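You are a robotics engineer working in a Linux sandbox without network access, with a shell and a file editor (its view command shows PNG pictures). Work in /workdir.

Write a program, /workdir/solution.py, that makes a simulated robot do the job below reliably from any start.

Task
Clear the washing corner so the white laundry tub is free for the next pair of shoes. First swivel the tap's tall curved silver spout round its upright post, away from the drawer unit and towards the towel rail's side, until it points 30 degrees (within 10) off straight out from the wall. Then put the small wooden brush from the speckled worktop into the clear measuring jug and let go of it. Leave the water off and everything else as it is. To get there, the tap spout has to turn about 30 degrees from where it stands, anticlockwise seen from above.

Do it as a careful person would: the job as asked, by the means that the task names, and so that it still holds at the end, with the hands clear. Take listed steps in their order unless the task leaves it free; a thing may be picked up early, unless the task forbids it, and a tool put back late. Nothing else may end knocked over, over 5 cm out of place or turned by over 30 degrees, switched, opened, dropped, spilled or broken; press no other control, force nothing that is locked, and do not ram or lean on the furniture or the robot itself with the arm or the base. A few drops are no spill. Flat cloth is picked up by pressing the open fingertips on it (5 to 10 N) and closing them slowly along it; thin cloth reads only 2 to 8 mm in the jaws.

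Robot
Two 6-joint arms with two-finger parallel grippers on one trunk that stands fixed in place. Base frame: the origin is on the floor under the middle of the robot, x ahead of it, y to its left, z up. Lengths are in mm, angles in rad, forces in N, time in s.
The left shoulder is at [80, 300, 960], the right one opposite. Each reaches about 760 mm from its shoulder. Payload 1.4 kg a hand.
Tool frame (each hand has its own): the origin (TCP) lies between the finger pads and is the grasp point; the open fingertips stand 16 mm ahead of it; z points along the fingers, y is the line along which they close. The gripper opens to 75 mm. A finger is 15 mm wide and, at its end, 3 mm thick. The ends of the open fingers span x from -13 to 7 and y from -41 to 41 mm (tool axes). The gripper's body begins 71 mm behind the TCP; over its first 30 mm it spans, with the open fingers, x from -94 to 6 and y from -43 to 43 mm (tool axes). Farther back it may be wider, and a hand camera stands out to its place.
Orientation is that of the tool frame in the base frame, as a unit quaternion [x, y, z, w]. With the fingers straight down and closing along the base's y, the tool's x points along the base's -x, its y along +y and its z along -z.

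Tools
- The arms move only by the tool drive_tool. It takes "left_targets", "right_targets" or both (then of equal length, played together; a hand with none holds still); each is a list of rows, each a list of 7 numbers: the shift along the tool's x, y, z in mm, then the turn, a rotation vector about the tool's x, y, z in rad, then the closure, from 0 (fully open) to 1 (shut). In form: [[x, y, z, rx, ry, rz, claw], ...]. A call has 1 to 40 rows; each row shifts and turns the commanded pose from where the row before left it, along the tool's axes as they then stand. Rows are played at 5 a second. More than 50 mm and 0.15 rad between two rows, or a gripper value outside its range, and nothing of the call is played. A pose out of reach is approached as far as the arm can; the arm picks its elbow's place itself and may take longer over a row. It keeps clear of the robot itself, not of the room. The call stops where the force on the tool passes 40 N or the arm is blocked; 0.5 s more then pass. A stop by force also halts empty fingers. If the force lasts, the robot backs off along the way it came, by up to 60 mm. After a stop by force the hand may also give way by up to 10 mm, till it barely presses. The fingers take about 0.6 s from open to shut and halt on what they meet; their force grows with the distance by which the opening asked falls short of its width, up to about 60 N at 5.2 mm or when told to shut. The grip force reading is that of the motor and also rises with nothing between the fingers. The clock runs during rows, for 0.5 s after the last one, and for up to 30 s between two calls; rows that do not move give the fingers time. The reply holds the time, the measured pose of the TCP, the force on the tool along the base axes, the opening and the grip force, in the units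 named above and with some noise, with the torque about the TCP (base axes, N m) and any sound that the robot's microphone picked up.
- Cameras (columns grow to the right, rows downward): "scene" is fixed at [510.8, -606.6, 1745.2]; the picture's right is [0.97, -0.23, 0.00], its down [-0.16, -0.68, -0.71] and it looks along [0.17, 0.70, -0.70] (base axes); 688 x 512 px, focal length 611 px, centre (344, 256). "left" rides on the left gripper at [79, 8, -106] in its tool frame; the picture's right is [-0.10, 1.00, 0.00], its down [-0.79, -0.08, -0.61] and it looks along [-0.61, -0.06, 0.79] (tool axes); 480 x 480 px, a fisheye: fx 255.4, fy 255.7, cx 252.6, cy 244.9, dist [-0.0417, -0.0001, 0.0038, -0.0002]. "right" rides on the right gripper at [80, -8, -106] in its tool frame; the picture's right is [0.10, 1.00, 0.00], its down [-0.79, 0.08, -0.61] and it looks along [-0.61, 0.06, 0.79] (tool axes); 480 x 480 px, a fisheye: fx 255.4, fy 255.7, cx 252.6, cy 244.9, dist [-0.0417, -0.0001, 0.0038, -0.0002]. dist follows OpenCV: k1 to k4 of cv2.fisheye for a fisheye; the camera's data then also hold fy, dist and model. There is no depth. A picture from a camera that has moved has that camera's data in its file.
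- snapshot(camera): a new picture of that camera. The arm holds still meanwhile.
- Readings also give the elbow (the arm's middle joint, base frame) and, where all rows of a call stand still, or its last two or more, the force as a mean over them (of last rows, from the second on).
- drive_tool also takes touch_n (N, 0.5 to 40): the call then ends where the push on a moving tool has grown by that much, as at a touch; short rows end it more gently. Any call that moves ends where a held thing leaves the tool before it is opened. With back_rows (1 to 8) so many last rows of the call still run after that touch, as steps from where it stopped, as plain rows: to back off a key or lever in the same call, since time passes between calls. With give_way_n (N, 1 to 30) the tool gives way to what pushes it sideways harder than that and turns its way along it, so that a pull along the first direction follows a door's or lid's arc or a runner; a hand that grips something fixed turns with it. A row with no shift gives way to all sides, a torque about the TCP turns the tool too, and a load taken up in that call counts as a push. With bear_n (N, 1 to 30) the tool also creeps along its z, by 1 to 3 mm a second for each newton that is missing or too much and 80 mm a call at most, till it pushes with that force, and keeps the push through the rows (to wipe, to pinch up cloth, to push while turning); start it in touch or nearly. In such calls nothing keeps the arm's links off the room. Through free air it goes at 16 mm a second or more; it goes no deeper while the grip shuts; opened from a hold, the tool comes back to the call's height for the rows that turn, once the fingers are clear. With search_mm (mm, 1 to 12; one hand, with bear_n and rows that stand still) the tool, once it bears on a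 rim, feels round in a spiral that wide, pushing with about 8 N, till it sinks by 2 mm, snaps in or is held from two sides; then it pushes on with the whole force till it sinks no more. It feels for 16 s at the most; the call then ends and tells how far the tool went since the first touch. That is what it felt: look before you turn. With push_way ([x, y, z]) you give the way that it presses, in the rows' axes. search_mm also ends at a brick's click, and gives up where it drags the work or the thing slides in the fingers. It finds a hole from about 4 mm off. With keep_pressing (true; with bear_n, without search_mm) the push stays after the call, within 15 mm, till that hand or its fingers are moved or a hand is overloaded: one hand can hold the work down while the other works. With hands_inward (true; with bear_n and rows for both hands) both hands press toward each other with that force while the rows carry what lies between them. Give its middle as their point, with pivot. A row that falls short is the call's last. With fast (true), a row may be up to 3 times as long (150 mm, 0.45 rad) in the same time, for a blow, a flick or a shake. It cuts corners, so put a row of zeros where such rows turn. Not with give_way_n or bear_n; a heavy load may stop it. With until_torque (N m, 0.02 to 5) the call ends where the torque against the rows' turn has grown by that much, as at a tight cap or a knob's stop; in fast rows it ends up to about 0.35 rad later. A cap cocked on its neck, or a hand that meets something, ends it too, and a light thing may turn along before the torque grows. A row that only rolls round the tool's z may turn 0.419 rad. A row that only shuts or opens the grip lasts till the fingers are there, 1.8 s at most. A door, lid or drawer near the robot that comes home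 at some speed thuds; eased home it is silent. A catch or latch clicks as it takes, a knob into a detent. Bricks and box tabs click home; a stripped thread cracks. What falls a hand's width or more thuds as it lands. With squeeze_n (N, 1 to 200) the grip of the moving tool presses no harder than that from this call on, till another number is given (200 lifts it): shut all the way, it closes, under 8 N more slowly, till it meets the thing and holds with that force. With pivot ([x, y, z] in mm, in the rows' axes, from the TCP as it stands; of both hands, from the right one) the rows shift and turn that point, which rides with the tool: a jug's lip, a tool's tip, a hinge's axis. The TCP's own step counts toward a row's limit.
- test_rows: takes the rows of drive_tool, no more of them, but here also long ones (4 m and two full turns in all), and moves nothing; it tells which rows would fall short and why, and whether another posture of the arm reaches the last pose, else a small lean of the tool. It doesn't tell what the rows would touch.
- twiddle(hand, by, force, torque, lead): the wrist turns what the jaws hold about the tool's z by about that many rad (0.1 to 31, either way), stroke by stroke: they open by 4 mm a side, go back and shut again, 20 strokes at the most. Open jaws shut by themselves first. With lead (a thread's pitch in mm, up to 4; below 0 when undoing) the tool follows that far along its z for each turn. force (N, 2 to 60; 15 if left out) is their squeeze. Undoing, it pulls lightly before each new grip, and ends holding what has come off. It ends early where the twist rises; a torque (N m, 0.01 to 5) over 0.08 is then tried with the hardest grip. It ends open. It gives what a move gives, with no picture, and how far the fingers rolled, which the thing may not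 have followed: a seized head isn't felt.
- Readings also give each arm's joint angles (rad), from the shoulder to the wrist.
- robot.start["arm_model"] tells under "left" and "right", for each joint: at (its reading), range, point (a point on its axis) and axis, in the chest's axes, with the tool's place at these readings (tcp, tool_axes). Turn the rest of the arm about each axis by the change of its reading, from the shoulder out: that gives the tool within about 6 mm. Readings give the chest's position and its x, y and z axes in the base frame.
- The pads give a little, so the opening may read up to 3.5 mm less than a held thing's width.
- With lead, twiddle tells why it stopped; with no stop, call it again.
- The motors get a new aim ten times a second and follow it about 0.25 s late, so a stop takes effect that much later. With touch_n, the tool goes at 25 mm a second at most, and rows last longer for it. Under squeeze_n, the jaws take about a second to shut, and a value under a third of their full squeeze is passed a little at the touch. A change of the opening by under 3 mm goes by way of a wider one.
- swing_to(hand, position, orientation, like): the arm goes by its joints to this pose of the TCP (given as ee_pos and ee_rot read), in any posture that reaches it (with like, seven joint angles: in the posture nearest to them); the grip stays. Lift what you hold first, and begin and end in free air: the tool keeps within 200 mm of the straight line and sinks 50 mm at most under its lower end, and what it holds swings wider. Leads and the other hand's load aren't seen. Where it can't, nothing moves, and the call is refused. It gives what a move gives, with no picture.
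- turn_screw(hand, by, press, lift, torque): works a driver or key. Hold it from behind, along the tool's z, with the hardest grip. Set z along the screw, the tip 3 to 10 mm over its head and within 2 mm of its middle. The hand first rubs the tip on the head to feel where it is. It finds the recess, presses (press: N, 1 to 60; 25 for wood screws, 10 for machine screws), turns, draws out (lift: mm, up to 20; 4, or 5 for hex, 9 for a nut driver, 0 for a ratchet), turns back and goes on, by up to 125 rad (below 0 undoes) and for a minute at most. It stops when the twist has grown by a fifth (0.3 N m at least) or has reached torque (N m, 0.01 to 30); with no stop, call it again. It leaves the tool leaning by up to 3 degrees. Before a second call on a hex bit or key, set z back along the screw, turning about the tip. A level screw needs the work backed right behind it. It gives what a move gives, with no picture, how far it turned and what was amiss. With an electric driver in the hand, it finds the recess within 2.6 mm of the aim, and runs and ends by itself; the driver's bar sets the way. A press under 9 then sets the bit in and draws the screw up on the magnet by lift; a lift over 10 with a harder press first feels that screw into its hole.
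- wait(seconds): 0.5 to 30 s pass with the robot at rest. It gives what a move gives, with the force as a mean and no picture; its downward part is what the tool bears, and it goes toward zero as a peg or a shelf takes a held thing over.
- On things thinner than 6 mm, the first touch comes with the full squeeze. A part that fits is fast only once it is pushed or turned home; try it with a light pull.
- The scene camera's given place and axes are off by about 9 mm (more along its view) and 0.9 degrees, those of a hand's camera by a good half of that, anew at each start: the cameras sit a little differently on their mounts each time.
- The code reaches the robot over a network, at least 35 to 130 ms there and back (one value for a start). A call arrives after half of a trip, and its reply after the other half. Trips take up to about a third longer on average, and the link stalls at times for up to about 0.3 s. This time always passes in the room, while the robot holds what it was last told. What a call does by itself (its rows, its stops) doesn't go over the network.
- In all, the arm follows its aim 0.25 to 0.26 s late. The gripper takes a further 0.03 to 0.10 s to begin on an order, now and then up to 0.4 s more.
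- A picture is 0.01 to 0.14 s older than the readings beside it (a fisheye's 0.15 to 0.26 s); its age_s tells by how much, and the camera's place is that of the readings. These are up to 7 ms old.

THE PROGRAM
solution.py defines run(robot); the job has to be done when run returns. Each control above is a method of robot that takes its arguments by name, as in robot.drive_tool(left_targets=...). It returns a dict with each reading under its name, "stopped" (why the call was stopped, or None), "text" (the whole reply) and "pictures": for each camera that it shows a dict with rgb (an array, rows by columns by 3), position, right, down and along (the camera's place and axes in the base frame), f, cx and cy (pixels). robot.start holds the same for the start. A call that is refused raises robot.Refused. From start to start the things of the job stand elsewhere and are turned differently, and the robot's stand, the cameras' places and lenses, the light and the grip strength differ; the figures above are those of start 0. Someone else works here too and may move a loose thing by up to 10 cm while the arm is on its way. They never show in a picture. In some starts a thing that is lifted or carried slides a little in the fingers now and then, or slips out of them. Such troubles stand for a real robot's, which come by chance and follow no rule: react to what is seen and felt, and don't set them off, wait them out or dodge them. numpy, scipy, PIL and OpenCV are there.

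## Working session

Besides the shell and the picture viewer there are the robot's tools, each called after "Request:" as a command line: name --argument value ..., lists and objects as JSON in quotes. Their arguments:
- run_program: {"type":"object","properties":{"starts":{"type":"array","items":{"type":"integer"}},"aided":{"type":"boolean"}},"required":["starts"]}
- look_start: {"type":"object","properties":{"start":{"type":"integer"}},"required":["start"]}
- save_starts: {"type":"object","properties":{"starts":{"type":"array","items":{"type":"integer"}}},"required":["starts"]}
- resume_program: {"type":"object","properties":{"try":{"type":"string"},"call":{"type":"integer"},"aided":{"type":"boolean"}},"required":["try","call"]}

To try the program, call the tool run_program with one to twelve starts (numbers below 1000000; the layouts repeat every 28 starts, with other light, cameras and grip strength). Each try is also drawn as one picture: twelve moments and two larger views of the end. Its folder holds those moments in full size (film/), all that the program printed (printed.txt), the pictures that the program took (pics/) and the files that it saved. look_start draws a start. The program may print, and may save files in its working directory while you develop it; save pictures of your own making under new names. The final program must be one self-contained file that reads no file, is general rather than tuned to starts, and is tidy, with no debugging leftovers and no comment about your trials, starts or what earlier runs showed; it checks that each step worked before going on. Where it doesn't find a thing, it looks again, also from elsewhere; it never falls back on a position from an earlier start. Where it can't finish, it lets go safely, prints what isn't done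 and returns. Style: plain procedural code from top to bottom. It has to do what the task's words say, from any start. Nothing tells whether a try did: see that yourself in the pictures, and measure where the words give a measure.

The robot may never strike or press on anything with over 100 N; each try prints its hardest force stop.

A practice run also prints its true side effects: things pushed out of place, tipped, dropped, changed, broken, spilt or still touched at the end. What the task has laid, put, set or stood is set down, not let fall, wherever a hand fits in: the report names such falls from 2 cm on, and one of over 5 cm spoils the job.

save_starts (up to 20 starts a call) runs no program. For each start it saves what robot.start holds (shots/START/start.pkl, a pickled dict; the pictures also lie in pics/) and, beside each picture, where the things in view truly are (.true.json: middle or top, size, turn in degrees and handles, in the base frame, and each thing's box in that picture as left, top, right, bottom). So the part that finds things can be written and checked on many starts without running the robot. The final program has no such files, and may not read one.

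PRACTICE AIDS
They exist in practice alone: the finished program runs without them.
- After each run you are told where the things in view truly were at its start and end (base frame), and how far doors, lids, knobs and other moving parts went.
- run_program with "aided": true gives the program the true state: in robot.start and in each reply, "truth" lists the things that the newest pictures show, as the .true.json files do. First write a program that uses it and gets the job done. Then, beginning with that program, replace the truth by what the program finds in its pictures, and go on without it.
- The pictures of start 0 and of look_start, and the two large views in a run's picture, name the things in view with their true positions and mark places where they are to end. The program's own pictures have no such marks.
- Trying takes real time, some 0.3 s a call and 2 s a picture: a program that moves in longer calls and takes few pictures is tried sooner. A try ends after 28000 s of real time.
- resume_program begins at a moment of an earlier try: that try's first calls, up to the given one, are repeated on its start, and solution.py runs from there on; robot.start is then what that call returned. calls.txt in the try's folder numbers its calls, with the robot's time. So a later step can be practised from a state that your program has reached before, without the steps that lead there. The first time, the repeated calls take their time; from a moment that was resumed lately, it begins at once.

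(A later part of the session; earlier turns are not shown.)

View /tmp/ends.png

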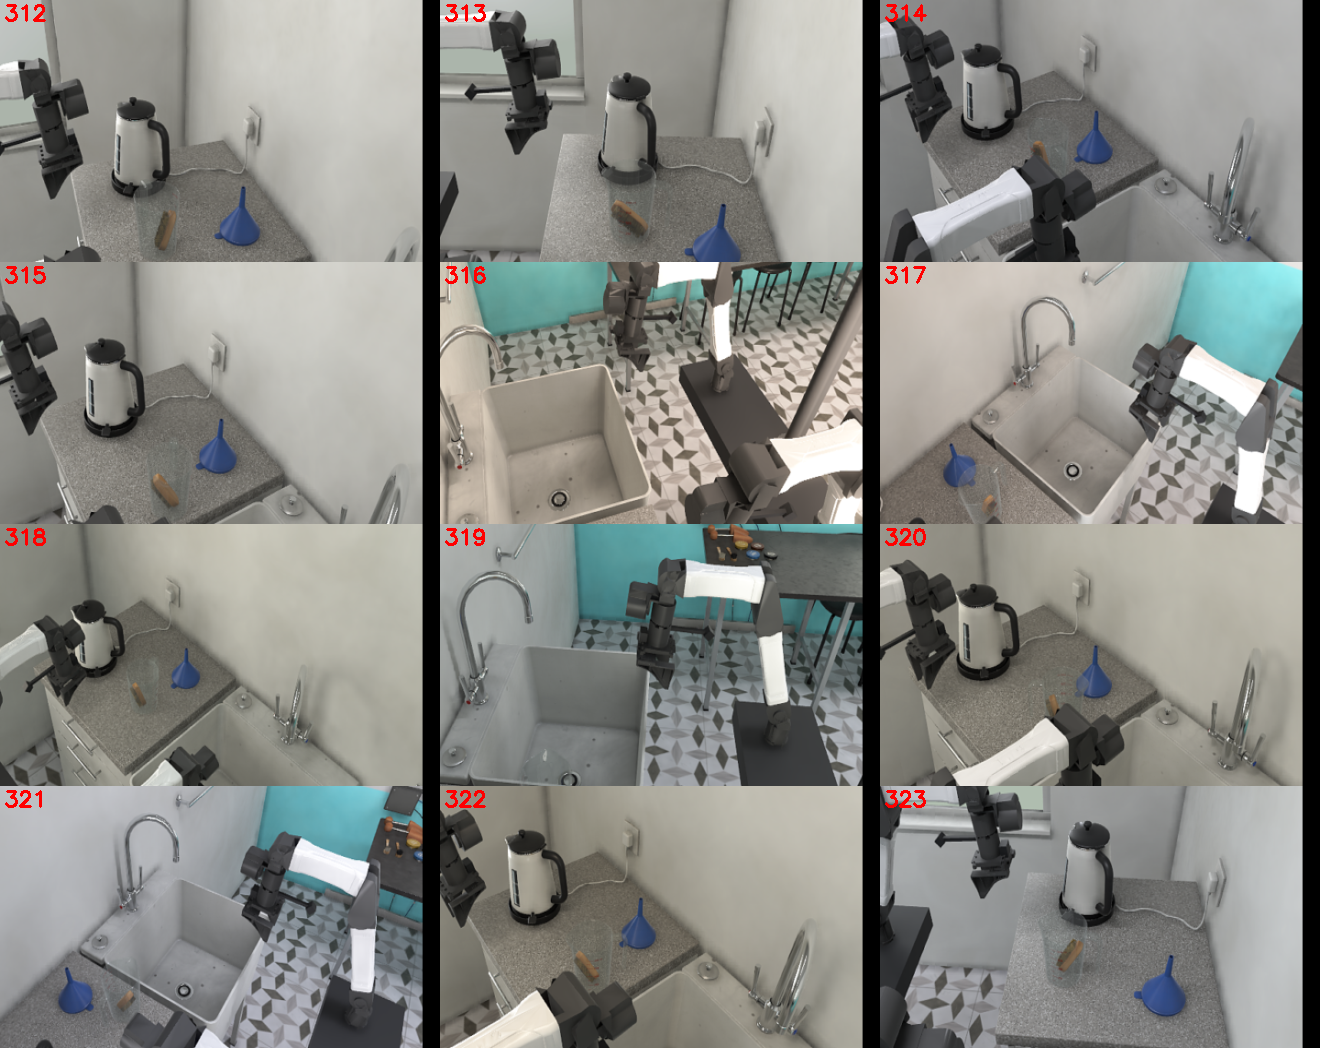

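Request:
run_program --starts '[324,325,326,327,328,329,330,331,332,333,334,335]' --aided false

```text
start 324: the program ran to its end; ended at 170 s after 97 calls; force stops 0; side effects: none; picture: runs/028_start324/film.png
truly, at the start (base frame, mm): tap spout middle [917.0, -300.0, 1130.0], turned to 0.0 degrees (shut 0.0, open 60.0); suede brush middle [520.0, 70.0, 885.0], turned -180.0 degrees; measuring jug middle [681.0, 190.0, 942.0], turned 107.0 degrees; kettle switch middle [623.0, 369.0, 908.0], turned to 0.0 degrees (shut 0.0, open 14.0); kettle base middle [679.0, 466.0, 881.0], turned -60.0 degrees; top drawer middle [692.0, 310.0, 744.0], slid to 0.0 (shut 0.0, open 445.0); kettle middle [695.0, 438.0, 984.0], turned -60.0 degrees; kettle lid middle [681.0, 463.0, 1085.0], turned to -0.0 degrees (shut 0.0, open 82.0); second drawer middle [692.0, 310.0, 609.0], slid to 0.0 (shut 0.0, open 445.0)
truly, at the end (base frame, mm): tap spout middle [927.0, -339.0, 1130.0], turned to 29.7 degrees (shut 0.0, open 60.0); suede brush middle [668.0, 179.0, 921.0], turned 164.0 degrees; measuring jug middle [680.0, 189.0, 942.0], turned 107.0 degrees; kettle switch middle [623.0, 369.0, 908.0], turned to 0.0 degrees (shut 0.0, open 14.0); kettle lid middle [681.0, 463.0, 1085.0], turned to -0.0 degrees (shut 0.0, open 82.0); kettle middle [695.0, 438.0, 984.0], turned -60.0 degrees; kettle base middle [679.0, 466.0, 881.0], turned -60.0 degrees; top drawer middle [692.0, 310.0, 744.0], slid to 0.0 (shut 0.0, open 445.0)
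truly, parts that move: tap spout turns from 0 (shut) to 60 (open) degrees: 0 at the start, 0 to 29.7 on the way, 29.7 at the end; kettle switch turns from 0 (shut) to 14 (open) degrees: 0 at the start, 0 to 0 on the way, 0 at the end; top drawer slides from 0 (shut) to 445 (open) mm: 0 at the start, 0 to 0 on the way, 0 at the end; kettle lid turns from 0 (shut) to 82 (open) degrees: -0 at the start, -0 to -0 on the way, -0 at the end; second drawer slides from 0 (shut) to 445 (open) mm: 0 at the start, 0 to 0 on the way, 0 at the end; hot tap turns from 0 (shut) to 85 (open) degrees: 0 at the start, 0 to 0 on the way, 0 at the end; cold tap turns from 0 (shut) to 85 (open) degrees: -0 at the start, -0 to -0 on the way, -0 at the end
The spout stands at 1 degrees.
The spout stands at 31 degrees.
Done: the spout is turned and the brush is in the jug.

start 325: the program ran to its end; ended at 168 s after 92 calls; force stops 0; side effects: none; picture: runs/028_start325/film.png
truly, at the start (base frame, mm): tap spout middle [917.0, -300.0, 1130.0], turned to 0.0 degrees (shut 0.0, open 60.0); suede brush middle [539.0, 57.0, 885.0], turned -5.0 degrees; measuring jug middle [600.0, 197.0, 942.0], turned 29.0 degrees; kettle switch middle [623.0, 369.0, 908.0], turned to 0.0 degrees (shut 0.0, open 14.0); top drawer middle [692.0, 310.0, 744.0], slid to 0.0 (shut 0.0, open 445.0); kettle base middle [679.0, 466.0, 881.0], turned -60.0 degrees; kettle middle [695.0, 438.0, 984.0], turned -60.0 degrees; kettle lid middle [681.0, 463.0, 1085.0], turned to -0.0 degrees (shut 0.0, open 82.0); second drawer middle [692.0, 310.0, 609.0], slid to 0.0 (shut 0.0, open 445.0)
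truly, at the end (base frame, mm): tap spout middle [927.0, -338.0, 1130.0], turned to 29.5 degrees (shut 0.0, open 60.0); suede brush middle [602.0, 185.0, 926.0], turned 167.0 degrees; measuring jug middle [600.0, 197.0, 942.0], turned 29.0 degrees; kettle switch middle [623.0, 369.0, 908.0], turned to 0.0 degrees (shut 0.0, open 14.0); kettle lid middle [681.0, 463.0, 1085.0], turned to -0.0 degrees (shut 0.0, open 82.0); kettle middle [695.0, 438.0, 984.0], turned -60.0 degrees; kettle base middle [679.0, 466.0, 881.0], turned -60.0 degrees; top drawer middle [692.0, 310.0, 744.0], slid to 0.0 (shut 0.0, open 445.0)
truly, parts that move: tap spout turns from 0 (shut) to 60 (open) degrees: 0 at the start, 0 to 29.5 on the way, 29.5 at the end; kettle switch turns from 0 (shut) to 14 (open) degrees: 0 at the start, 0 to 0 on the way, 0 at the end; top drawer slides from 0 (shut) to 445 (open) mm: 0 at the start, 0 to 0 on the way, 0 at the end; kettle lid turns from 0 (shut) to 82 (open) degrees: -0 at the start, -0 to -0 on the way, -0 at the end; second drawer slides from 0 (shut) to 445 (open) mm: 0 at the start, 0 to 0 on the way, 0 at the end; hot tap turns from 0 (shut) to 85 (open) degrees: 0 at the start, 0 to 0 on the way, 0 at the end; cold tap turns from 0 (shut) to 85 (open) degrees: -0 at the start, -0 to -0 on the way, -0 at the end
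The spout stands at 0 degrees.
The spout stands at 29 degrees.
Done: the spout is turned and the brush is in the jug.

start 326: the program ran to its end; ended at 176 s after 94 calls; force stops 0; side effects: none; picture: runs/028_start326/film.png
truly, at the start (base frame, mm): tap spout middle [917.0, -300.0, 1130.0], turned to 0.0 degrees (shut 0.0, open 60.0); suede brush middle [563.0, 40.0, 885.0], turned -4.0 degrees; measuring jug middle [555.0, 174.0, 942.0], turned 179.0 degrees; kettle switch middle [623.0, 369.0, 908.0], turned to 0.0 degrees (shut 0.0, open 14.0); kettle base middle [679.0, 466.0, 881.0], turned -60.0 degrees; top drawer middle [692.0, 310.0, 744.0], slid to 0.0 (shut 0.0, open 445.0); kettle middle [695.0, 438.0, 984.0], turned -60.0 degrees; kettle lid middle [681.0, 463.0, 1085.0], turned to -0.0 degrees (shut 0.0, open 82.0); second drawer middle [692.0, 310.0, 609.0], slid to 0.0 (shut 0.0, open 445.0)
truly, at the end (base frame, mm): tap spout middle [927.0, -338.0, 1130.0], turned to 29.6 degrees (shut 0.0, open 60.0); suede brush middle [580.0, 164.0, 925.0], turned 146.0 degrees; measuring jug middle [556.0, 173.0, 942.0], turned 179.0 degrees; kettle switch middle [623.0, 369.0, 908.0], turned to 0.0 degrees (shut 0.0, open 14.0); kettle lid middle [681.0, 463.0, 1085.0], turned to -0.0 degrees (shut 0.0, open 82.0); kettle middle [695.0, 438.0, 984.0], turned -60.0 degrees; kettle base middle [679.0, 466.0, 881.0], turned -60.0 degrees; top drawer middle [692.0, 310.0, 744.0], slid to 0.0 (shut 0.0, open 445.0)
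truly, parts that move: tap spout turns from 0 (shut) to 60 (open) degrees: 0 at the start, 0 to 29.6 on the way, 29.6 at the end; kettle switch turns from 0 (shut) to 14 (open) degrees: 0 at the start, 0 to 0 on the way, 0 at the end; top drawer slides from 0 (shut) to 445 (open) mm: 0 at the start, 0 to 0 on the way, 0 at the end; kettle lid turns from 0 (shut) to 82 (open) degrees: -0 at the start, -0 to -0 on the way, -0 at the end; second drawer slides from 0 (shut) to 445 (open) mm: 0 at the start, 0 to 0 on the way, 0 at the end; hot tap turns from 0 (shut) to 85 (open) degrees: 0 at the start, 0 to 0 on the way, 0 at the end; cold tap turns from 0 (shut) to 85 (open) degrees: -0 at the start, -0 to -0 on the way, -0 at the end
The spout stands at 0 degrees.
The spout stands at 31 degrees.
Done: the spout is turned and the brush is in the jug.

start 327: the program ran to its end; ended at 194 s after 111 calls; force stops 0; side effects: none; picture: runs/028_start327/film.png
truly, at the start (base frame, mm): tap spout middle [917.0, -300.0, 1130.0], turned to 0.0 degrees (shut 0.0, open 60.0); suede brush middle [508.0, 203.0, 885.0], turned -40.0 degrees; measuring jug middle [679.0, 190.0, 942.0], turned -7.0 degrees; kettle switch middle [623.0, 369.0, 908.0], turned to 0.0 degrees (shut 0.0, open 14.0); kettle base middle [679.0, 466.0, 881.0], turned -60.0 degrees; top drawer middle [692.0, 310.0, 744.0], slid to 0.0 (shut 0.0, open 445.0); kettle middle [695.0, 438.0, 984.0], turned -60.0 degrees; kettle lid middle [681.0, 463.0, 1085.0], turned to -0.0 degrees (shut 0.0, open 82.0); second drawer middle [692.0, 310.0, 609.0], slid to 0.0 (shut 0.0, open 445.0)
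truly, at the end (base frame, mm): tap spout middle [927.0, -338.0, 1130.0], turned to 28.8 degrees (shut 0.0, open 60.0); suede brush middle [696.0, 196.0, 923.0], turned 8.0 degrees; measuring jug middle [734.0, 199.0, 942.0], turned -7.0 degrees; kettle switch middle [623.0, 369.0, 908.0], turned to 0.0 degrees (shut 0.0, open 14.0); kettle lid middle [681.0, 463.0, 1085.0], turned to -0.0 degrees (shut 0.0, open 82.0); kettle middle [695.0, 438.0, 984.0], turned -60.0 degrees; kettle base middle [679.0, 466.0, 881.0], turned -60.0 degrees; top drawer middle [692.0, 310.0, 744.0], slid to 0.0 (shut 0.0, open 445.0)
truly, parts that move: tap spout turns from 0 (shut) to 60 (open) degrees: 0 at the start, 0 to 28.8 on the way, 28.8 at the end; kettle switch turns from 0 (shut) to 14 (open) degrees: 0 at the start, 0 to 0 on the way, 0 at the end; top drawer slides from 0 (shut) to 445 (open) mm: 0 at the start, 0 to 0 on the way, 0 at the end; kettle lid turns from 0 (shut) to 82 (open) degrees: -0 at the start, -0 to -0 on the way, -0 at the end; second drawer slides from 0 (shut) to 445 (open) mm: 0 at the start, 0 to 0 on the way, 0 at the end; hot tap turns from 0 (shut) to 85 (open) degrees: 0 at the start, 0 to 0 on the way, 0 at the end; cold tap turns from 0 (shut) to 85 (open) degrees: -0 at the start, -0 to -0 on the way, -0 at the end
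The spout stands at 0 degrees.
The spout stands at 29 degrees.
The jug may have been moved.
Done: the spout is turned and the brush is in the jug.

start 328: the program ran to its end; ended at 166 s after 92 calls; force stops 0; side effects: none; picture: runs/028_start328/film.png
truly, at the start (base frame, mm): tap spout middle [917.0, -250.0, 1130.0], turned to 0.0 degrees (shut 0.0, open 60.0); suede brush middle [559.0, 209.0, 885.0], turned -38.0 degrees; measuring jug middle [689.0, 212.0, 942.0], turned 85.0 degrees; kettle switch middle [623.0, 419.0, 908.0], turned to 0.0 degrees (shut 0.0, open 14.0); top drawer middle [692.0, 360.0, 744.0], slid to 0.0 (shut 0.0, open 445.0); kettle base middle [679.0, 516.0, 881.0], turned -60.0 degrees; kettle middle [695.0, 488.0, 984.0], turned -60.0 degrees; kettle lid middle [681.0, 513.0, 1085.0], turned to -0.0 degrees (shut 0.0, open 82.0); second drawer middle [692.0, 360.0, 609.0], slid to 0.0 (shut 0.0, open 445.0)
truly, at the end (base frame, mm): tap spout middle [927.0, -288.0, 1130.0], turned to 28.9 degrees (shut 0.0, open 60.0); suede brush middle [669.0, 204.0, 921.0], turned -12.0 degrees; measuring jug middle [689.0, 212.0, 942.0], turned 85.0 degrees; kettle switch middle [623.0, 419.0, 908.0], turned to 0.0 degrees (shut 0.0, open 14.0); kettle lid middle [681.0, 513.0, 1085.0], turned to -0.0 degrees (shut 0.0, open 82.0); kettle middle [695.0, 488.0, 984.0], turned -60.0 degrees; kettle base middle [679.0, 516.0, 881.0], turned -60.0 degrees; top drawer middle [692.0, 360.0, 744.0], slid to 0.0 (shut 0.0, open 445.0)
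truly, parts that move: tap spout turns from 0 (shut) to 60 (open) degrees: 0 at the start, 0 to 28.9 on the way, 28.9 at the end; kettle switch turns from 0 (shut) to 14 (open) degrees: 0 at the start, 0 to 0 on the way, 0 at the end; top drawer slides from 0 (shut) to 445 (open) mm: 0 at the start, 0 to 0 on the way, 0 at the end; kettle lid turns from 0 (shut) to 82 (open) degrees: -0 at the start, -0 to -0 on the way, -0 at the end; second drawer slides from 0 (shut) to 445 (open) mm: 0 at the start, 0 to 0 on the way, 0 at the end; hot tap turns from 0 (shut) to 85 (open) degrees: 0 at the start, 0 to 0 on the way, 0 at the end; cold tap turns from 0 (shut) to 85 (open) degrees: -0 at the start, -0 to -0 on the way, -0 at the end
The spout stands at 1 degrees.
The spout stands at 27 degrees.
Done: the spout is turned and the brush is in the jug.

start 329: the program ran to its end; ended at 155 s after 86 calls; force stops 0; side effects: none; picture: runs/028_start329/film.png
truly, at the start (base frame, mm): tap spout middle [917.0, -250.0, 1130.0], turned to 0.0 degrees (shut 0.0, open 60.0); suede brush middle [503.0, 182.0, 885.0], turned -90.0 degrees; measuring jug middle [680.0, 238.0, 942.0], turned -178.0 degrees; kettle switch middle [623.0, 419.0, 908.0], turned to 0.0 degrees (shut 0.0, open 14.0); top drawer middle [692.0, 360.0, 744.0], slid to 0.0 (shut 0.0, open 445.0); kettle base middle [679.0, 516.0, 881.0], turned -60.0 degrees; kettle middle [695.0, 488.0, 984.0], turned -60.0 degrees; kettle lid middle [681.0, 513.0, 1085.0], turned to -0.0 degrees (shut 0.0, open 82.0); second drawer middle [692.0, 360.0, 609.0], slid to 0.0 (shut 0.0, open 445.0)
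truly, at the end (base frame, mm): tap spout middle [923.0, -281.0, 1130.0], turned to 23.3 degrees (shut 0.0, open 60.0); suede brush middle [670.0, 230.0, 924.0], turned -36.0 degrees; measuring jug middle [680.0, 238.0, 942.0], turned -178.0 degrees; kettle switch middle [623.0, 419.0, 908.0], turned to 0.0 degrees (shut 0.0, open 14.0); kettle lid middle [681.0, 513.0, 1085.0], turned to -0.0 degrees (shut 0.0, open 82.0); kettle middle [695.0, 488.0, 984.0], turned -60.0 degrees; kettle base middle [679.0, 516.0, 881.0], turned -60.0 degrees; top drawer middle [692.0, 360.0, 744.0], slid to 0.0 (shut 0.0, open 445.0)
truly, parts that move: tap spout turns from 0 (shut) to 60 (open) degrees: 0 at the start, 0 to 23.3 on the way, 23.3 at the end; kettle switch turns from 0 (shut) to 14 (open) degrees: 0 at the start, 0 to 0 on the way, 0 at the end; top drawer slides from 0 (shut) to 445 (open) mm: 0 at the start, 0 to 0 on the way, 0 at the end; kettle lid turns from 0 (shut) to 82 (open) degrees: -0 at the start, -0 to -0 on the way, -0 at the end; second drawer slides from 0 (shut) to 445 (open) mm: 0 at the start, 0 to 0 on the way, 0 at the end; hot tap turns from 0 (shut) to 85 (open) degrees: 0 at the start, 0 to 0 on the way, 0 at the end; cold tap turns from 0 (shut) to 85 (open) degrees: -0 at the start, -0 to -0 on the way, -0 at the end
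The spout stands at 0 degrees.
The spout stands at 23 degrees.
The jug may have been moved.
Done: the spout is turned and the brush is in the jug.

start 330: the program ran to its end; ended at 167 s after 93 calls; force stops 0; side effects: none; picture: runs/028_start330/film.png
truly, at the start (base frame, mm): tap spout middle [917.0, -300.0, 1130.0], turned to 0.0 degrees (shut 0.0, open 60.0); suede brush middle [520.0, 70.0, 885.0], turned -180.0 degrees; measuring jug middle [697.0, 100.0, 942.0], turned -123.0 degrees; kettle switch middle [623.0, 369.0, 908.0], turned to 0.0 degrees (shut 0.0, open 14.0); kettle base middle [679.0, 466.0, 881.0], turned -60.0 degrees; top drawer middle [692.0, 310.0, 744.0], slid to 0.0 (shut 0.0, open 445.0); kettle middle [695.0, 438.0, 984.0], turned -60.0 degrees; kettle lid middle [681.0, 463.0, 1085.0], turned to -0.0 degrees (shut 0.0, open 82.0); second drawer middle [692.0, 310.0, 609.0], slid to 0.0 (shut 0.0, open 445.0)
truly, at the end (base frame, mm): tap spout middle [927.0, -339.0, 1130.0], turned to 29.8 degrees (shut 0.0, open 60.0); suede brush middle [719.0, 107.0, 924.0], turned 168.0 degrees; measuring jug middle [697.0, 100.0, 942.0], turned -123.0 degrees; kettle switch middle [623.0, 369.0, 908.0], turned to 0.0 degrees (shut 0.0, open 14.0); kettle lid middle [681.0, 463.0, 1085.0], turned to -0.0 degrees (shut 0.0, open 82.0); kettle middle [695.0, 438.0, 984.0], turned -60.0 degrees; kettle base middle [679.0, 466.0, 881.0], turned -60.0 degrees; top drawer middle [692.0, 310.0, 744.0], slid to 0.0 (shut 0.0, open 445.0)
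truly, parts that move: tap spout turns from 0 (shut) to 60 (open) degrees: 0 at the start, 0 to 29.8 on the way, 29.8 at the end; kettle switch turns from 0 (shut) to 14 (open) degrees: 0 at the start, 0 to 0 on the way, 0 at the end; top drawer slides from 0 (shut) to 445 (open) mm: 0 at the start, 0 to 0 on the way, 0 at the end; kettle lid turns from 0 (shut) to 82 (open) degrees: -0 at the start, -0 to -0 on the way, -0 at the end; second drawer slides from 0 (shut) to 445 (open) mm: 0 at the start, 0 to 0 on the way, 0 at the end; hot tap turns from 0 (shut) to 85 (open) degrees: 0 at the start, 0 to 0 on the way, 0 at the end; cold tap turns from 0 (shut) to 85 (open) degrees: -0 at the start, -0 to -0 on the way, -0 at the end
The spout stands at -0 degrees.
The spout stands at 30 degrees.
Done: the spout is turned and the brush is in the jug.

start 331: the program ran to its end; ended at 124 s after 68 calls; force stops 0; side effects: none; picture: runs/028_start331/film.png
truly, at the start (base frame, mm): tap spout middle [917.0, -300.0, 1130.0], turned to 0.0 degrees (shut 0.0, open 60.0); suede brush middle [527.0, 151.0, 885.0], turned -80.0 degrees; measuring jug middle [671.0, 144.0, 942.0], turned 72.0 degrees; kettle switch middle [623.0, 369.0, 908.0], turned to 0.0 degrees (shut 0.0, open 14.0); kettle base middle [679.0, 466.0, 881.0], turned -60.0 degrees; top drawer middle [692.0, 310.0, 744.0], slid to 0.0 (shut 0.0, open 445.0); kettle middle [695.0, 438.0, 984.0], turned -60.0 degrees; kettle lid middle [681.0, 463.0, 1085.0], turned to -0.0 degrees (shut 0.0, open 82.0); second drawer middle [692.0, 310.0, 609.0], slid to 0.0 (shut 0.0, open 445.0)
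truly, at the end (base frame, mm): tap spout middle [926.0, -337.0, 1130.0], turned to 28.4 degrees (shut 0.0, open 60.0); suede brush middle [646.0, 129.0, 921.0], turned -9.0 degrees; measuring jug middle [670.0, 144.0, 942.0], turned 72.0 degrees; kettle switch middle [623.0, 369.0, 908.0], turned to 0.0 degrees (shut 0.0, open 14.0); kettle lid middle [681.0, 463.0, 1085.0], turned to -0.0 degrees (shut 0.0, open 82.0); kettle middle [695.0, 438.0, 984.0], turned -60.0 degrees; kettle base middle [679.0, 466.0, 881.0], turned -60.0 degrees; top drawer middle [692.0, 310.0, 744.0], slid to 0.0 (shut 0.0, open 445.0)
truly, parts that move: tap spout turns from 0 (shut) to 60 (open) degrees: 0 at the start, 0 to 28.4 on the way, 28.4 at the end; kettle switch turns from 0 (shut) to 14 (open) degrees: 0 at the start, 0 to 0 on the way, 0 at the end; top drawer slides from 0 (shut) to 445 (open) mm: 0 at the start, 0 to 0 on the way, 0 at the end; kettle lid turns from 0 (shut) to 82 (open) degrees: -0 at the start, -0 to -0 on the way, -0 at the end; second drawer slides from 0 (shut) to 445 (open) mm: 0 at the start, 0 to 0 on the way, 0 at the end; hot tap turns from 0 (shut) to 85 (open) degrees: 0 at the start, 0 to 0 on the way, 0 at the end; cold tap turns from 0 (shut) to 85 (open) degrees: -0 at the start, -0 to -0 on the way, -0 at the end
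The spout stands at -0 degrees.
The spout stands at 28 degrees.
Done: the spout is turned and the brush is in the jug.

start 332: the program ran to its end; ended at 172 s after 93 calls; force stops 0; side effects: none; picture: runs/028_start332/film.png
truly, at the start (base frame, mm): tap spout middle [917.0, -300.0, 1130.0], turned to 0.0 degrees (shut 0.0, open 60.0); suede brush middle [520.0, 70.0, 885.0], turned -180.0 degrees; measuring jug middle [631.0, 202.0, 942.0], turned 22.0 degrees; kettle switch middle [623.0, 369.0, 908.0], turned to 0.0 degrees (shut 0.0, open 14.0); top drawer middle [692.0, 310.0, 744.0], slid to 0.0 (shut 0.0, open 445.0); kettle base middle [679.0, 466.0, 881.0], turned -60.0 degrees; kettle middle [695.0, 438.0, 984.0], turned -60.0 degrees; kettle lid middle [681.0, 463.0, 1085.0], turned to -0.0 degrees (shut 0.0, open 82.0); second drawer middle [692.0, 310.0, 609.0], slid to 0.0 (shut 0.0, open 445.0)
truly, at the end (base frame, mm): tap spout middle [927.0, -338.0, 1130.0], turned to 29.4 degrees (shut 0.0, open 60.0); suede brush middle [627.0, 191.0, 924.0], turned -8.0 degrees; measuring jug middle [630.0, 201.0, 942.0], turned 22.0 degrees; kettle switch middle [623.0, 369.0, 908.0], turned to 0.0 degrees (shut 0.0, open 14.0); kettle lid middle [681.0, 463.0, 1085.0], turned to -0.0 degrees (shut 0.0, open 82.0); kettle middle [695.0, 438.0, 984.0], turned -60.0 degrees; kettle base middle [679.0, 466.0, 881.0], turned -60.0 degrees; top drawer middle [692.0, 310.0, 744.0], slid to 0.0 (shut 0.0, open 445.0)
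truly, parts that move: tap spout turns from 0 (shut) to 60 (open) degrees: 0 at the start, 0 to 29.4 on the way, 29.4 at the end; kettle switch turns from 0 (shut) to 14 (open) degrees: 0 at the start, 0 to 0 on the way, 0 at the end; top drawer slides from 0 (shut) to 445 (open) mm: 0 at the start, 0 to 0 on the way, 0 at the end; kettle lid turns from 0 (shut) to 82 (open) degrees: -0 at the start, -0 to -0 on the way, -0 at the end; second drawer slides from 0 (shut) to 445 (open) mm: 0 at the start, 0 to 0 on the way, 0 at the end; hot tap turns from 0 (shut) to 85 (open) degrees: 0 at the start, 0 to 0 on the way, 0 at the end; cold tap turns from 0 (shut) to 85 (open) degrees: -0 at the start, -0 to -0 on the way, -0 at the end
The spout stands at 0 degrees.
The spout stands at 29 degrees.
Done: the spout is turned and the brush is in the jug.

start 333: the program ran to its end; ended at 166 s after 93 calls; force stops 0; side effects: none; picture: runs/028_start333/film.png
truly, at the start (base frame, mm): tap spout middle [917.0, -300.0, 1130.0], turned to 0.0 degrees (shut 0.0, open 60.0); suede brush middle [536.0, 111.0, 885.0], turned -70.0 degrees; measuring jug middle [675.0, 92.0, 942.0], turned 92.0 degrees; kettle switch middle [623.0, 369.0, 908.0], turned to 0.0 degrees (shut 0.0, open 14.0); top drawer middle [692.0, 310.0, 744.0], slid to 0.0 (shut 0.0, open 445.0); kettle base middle [679.0, 466.0, 881.0], turned -60.0 degrees; kettle middle [695.0, 438.0, 984.0], turned -60.0 degrees; kettle lid middle [681.0, 463.0, 1085.0], turned to -0.0 degrees (shut 0.0, open 82.0); second drawer middle [692.0, 310.0, 609.0], slid to 0.0 (shut 0.0, open 445.0)
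truly, at the end (base frame, mm): tap spout middle [926.0, -337.0, 1130.0], turned to 28.2 degrees (shut 0.0, open 60.0); suede brush middle [656.0, 80.0, 920.0], turned -19.0 degrees; measuring jug middle [674.0, 92.0, 942.0], turned 92.0 degrees; kettle switch middle [623.0, 369.0, 908.0], turned to 0.0 degrees (shut 0.0, open 14.0); kettle lid middle [681.0, 463.0, 1085.0], turned to -0.0 degrees (shut 0.0, open 82.0); kettle middle [695.0, 438.0, 984.0], turned -60.0 degrees; kettle base middle [679.0, 466.0, 881.0], turned -60.0 degrees; top drawer middle [692.0, 310.0, 744.0], slid to 0.0 (shut 0.0, open 445.0)
truly, parts that move: tap spout turns from 0 (shut) to 60 (open) degrees: 0 at the start, 0 to 28.2 on the way, 28.2 at the end; kettle switch turns from 0 (shut) to 14 (open) degrees: 0 at the start, 0 to 0 on the way, 0 at the end; top drawer slides from 0 (shut) to 445 (open) mm: 0 at the start, 0 to 0 on the way, 0 at the end; kettle lid turns from 0 (shut) to 82 (open) degrees: -0 at the start, -0 to -0 on the way, -0 at the end; second drawer slides from 0 (shut) to 445 (open) mm: 0 at the start, 0 to 0 on the way, 0 at the end; hot tap turns from 0 (shut) to 85 (open) degrees: 0 at the start, 0 to 0 on the way, 0 at the end; cold tap turns from 0 (shut) to 85 (open) degrees: -0 at the start, -0 to -0 on the way, -0 at the end
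The spout stands at 1 degrees.
The spout stands at 30 degrees.
Done: the spout is turned and the brush is in the jug.

start 334: the program ran to its end; ended at 161 s after 92 calls; force stops 0; side effects: none; picture: runs/028_start334/film.png
truly, at the start (base frame, mm): tap spout middle [917.0, -250.0, 1130.0], turned to 0.0 degrees (shut 0.0, open 60.0); suede brush middle [520.0, 120.0, 885.0], turned -180.0 degrees; measuring jug middle [699.0, 243.0, 942.0], turned -16.0 degrees; kettle switch middle [623.0, 419.0, 908.0], turned to 0.0 degrees (shut 0.0, open 14.0); top drawer middle [692.0, 360.0, 744.0], slid to 0.0 (shut 0.0, open 445.0); kettle base middle [679.0, 516.0, 881.0], turned -60.0 degrees; kettle middle [695.0, 488.0, 984.0], turned -60.0 degrees; kettle lid middle [681.0, 513.0, 1085.0], turned to -0.0 degrees (shut 0.0, open 82.0); second drawer middle [692.0, 360.0, 609.0], slid to 0.0 (shut 0.0, open 445.0)
truly, at the end (base frame, mm): tap spout middle [928.0, -289.0, 1130.0], turned to 30.1 degrees (shut 0.0, open 60.0); suede brush middle [666.0, 248.0, 918.0], turned 167.0 degrees; measuring jug middle [697.0, 242.0, 942.0], turned -16.0 degrees; kettle switch middle [623.0, 419.0, 908.0], turned to 0.0 degrees (shut 0.0, open 14.0); kettle lid middle [681.0, 513.0, 1085.0], turned to -0.0 degrees (shut 0.0, open 82.0); kettle middle [695.0, 488.0, 984.0], turned -60.0 degrees; kettle base middle [679.0, 516.0, 881.0], turned -60.0 degrees; top drawer middle [692.0, 360.0, 744.0], slid to 0.0 (shut 0.0, open 445.0)
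truly, parts that move: tap spout turns from 0 (shut) to 60 (open) degrees: 0 at the start, 0 to 30.1 on the way, 30.1 at the end; kettle switch turns from 0 (shut) to 14 (open) degrees: 0 at the start, 0 to 0 on the way, 0 at the end; top drawer slides from 0 (shut) to 445 (open) mm: 0 at the start, 0 to 0 on the way, 0 at the end; kettle lid turns from 0 (shut) to 82 (open) degrees: -0 at the start, -0 to -0 on the way, -0 at the end; second drawer slides from 0 (shut) to 445 (open) mm: 0 at the start, 0 to 0 on the way, 0 at the end; hot tap turns from 0 (shut) to 85 (open) degrees: 0 at the start, 0 to 0 on the way, 0 at the end; cold tap turns from 0 (shut) to 85 (open) degrees: -0 at the start, -0 to -0 on the way, -0 at the end
The spout stands at -0 degrees.
The spout stands at 28 degrees.
Done: the spout is turned and the brush is in the jug.

start 335: the program ran to its end; ended at 222 s after 119 calls; force stops 0; side effects: none; picture: runs/028_start335/film.png
truly, at the start (base frame, mm): tap spout middle [917.0, -300.0, 1130.0], turned to 0.0 degrees (shut 0.0, open 60.0); suede brush middle [508.0, 40.0, 885.0], turned 168.0 degrees; measuring jug middle [607.0, 198.0, 942.0], turned -4.0 degrees; kettle switch middle [623.0, 369.0, 908.0], turned to 0.0 degrees (shut 0.0, open 14.0); kettle base middle [679.0, 466.0, 881.0], turned -60.0 degrees; top drawer middle [692.0, 310.0, 744.0], slid to 0.0 (shut 0.0, open 445.0); kettle middle [695.0, 438.0, 984.0], turned -60.0 degrees; kettle lid middle [681.0, 463.0, 1085.0], turned to -0.0 degrees (shut 0.0, open 82.0); second drawer middle [692.0, 310.0, 609.0], slid to 0.0 (shut 0.0, open 445.0)
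truly, at the end (base frame, mm): tap spout middle [926.0, -337.0, 1130.0], turned to 28.3 degrees (shut 0.0, open 60.0); suede brush middle [607.0, 192.0, 926.0], turned -11.0 degrees; measuring jug middle [606.0, 197.0, 942.0], turned -3.0 degrees; kettle switch middle [623.0, 369.0, 908.0], turned to 0.0 degrees (shut 0.0, open 14.0); kettle lid middle [681.0, 463.0, 1085.0], turned to -0.0 degrees (shut 0.0, open 82.0); kettle middle [695.0, 438.0, 984.0], turned -60.0 degrees; kettle base middle [679.0, 466.0, 881.0], turned -60.0 degrees; top drawer middle [692.0, 310.0, 744.0], slid to 0.0 (shut 0.0, open 445.0)
truly, parts that move: tap spout turns from 0 (shut) to 60 (open) degrees: 0 at the start, 0 to 28.3 on the way, 28.3 at the end; kettle switch turns from 0 (shut) to 14 (open) degrees: 0 at the start, 0 to 0 on the way, 0 at the end; top drawer slides from 0 (shut) to 445 (open) mm: 0 at the start, 0 to 0 on the way, 0 at the end; kettle lid turns from 0 (shut) to 82 (open) degrees: -0 at the start, -0 to -0 on the way, -0 at the end; second drawer slides from 0 (shut) to 445 (open) mm: 0 at the start, 0 to 0 on the way, 0 at the end; hot tap turns from 0 (shut) to 85 (open) degrees: 0 at the start, 0 to 0 on the way, 0 at the end; cold tap turns from 0 (shut) to 85 (open) degrees: -0 at the start, -0 to -0 on the way, -0 at the end
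The spout stands at 0 degrees.
The spout stands at 29 degrees.
The jug may have been moved.
The jug may have been moved.
Done: the spout is turned and the brush is in the jug.
```

View /workdir/runs/028_start327/film.png

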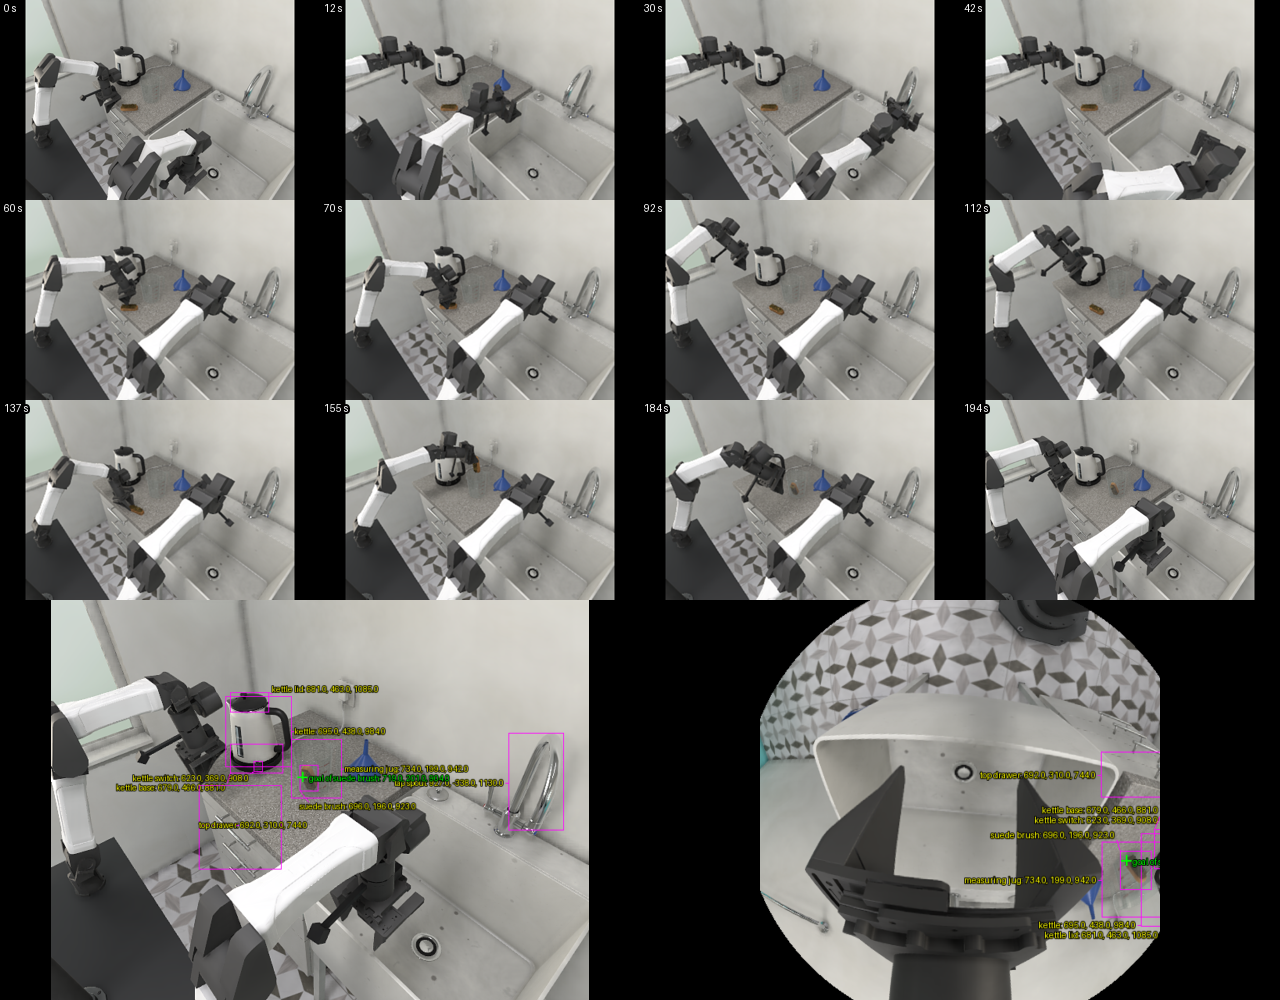

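```bash
cd /workdir; ls runs/028_start335/pics | grep right.png | tr '\n' ' '; echo; ls runs/028_start327/pics | grep right.png | tr '\n' ' '
```

```text
000_right.png 004_right.png 010_right.png 012_right.png 015_right.png 029_right.png 032_right.png 042_right.png 048_right.png 073_right.png 078_right.png 089_right.png 094_right.png 104_right.png 110_right.png 123_right.png 127_right.png 
000_right.png 004_right.png 010_right.png 012_right.png 015_right.png 029_right.png 032_right.png 042_right.png 047_right.png 073_right.png 078_right.png 089_right.png 094_right.png 107_right.png 113_right.png 118_right.png 
```

```bash
cd /workdir; python - <<'EOF'
import cv2,numpy as np
rows=[]
for s,ns in ((327,(42,47,73,78)),(335,(73,78,89,94))):
    r=[]
    for n in ns:
        im=cv2.imread(f'runs/028_start{s}/pics/{n:03d}_right.png')[0:300,90:410].astype(np.float32)
        g=im.mean(2,keepdims=True); im=np.clip(g+3*(im-g-np.median((im-g).reshape(-1,3),0)),0,255).astype(np.uint8)
        im=np.ascontiguousarray(im); cv2.putText(im,f'{s}/{n}',(4,20),0,0.6,(0,0,255),2); r.append(im)
    rows.append(np.hstack(r))
cv2.imwrite('/tmp/a.png',np.vstack(rows))
EOF
```

```text
(no output)
```

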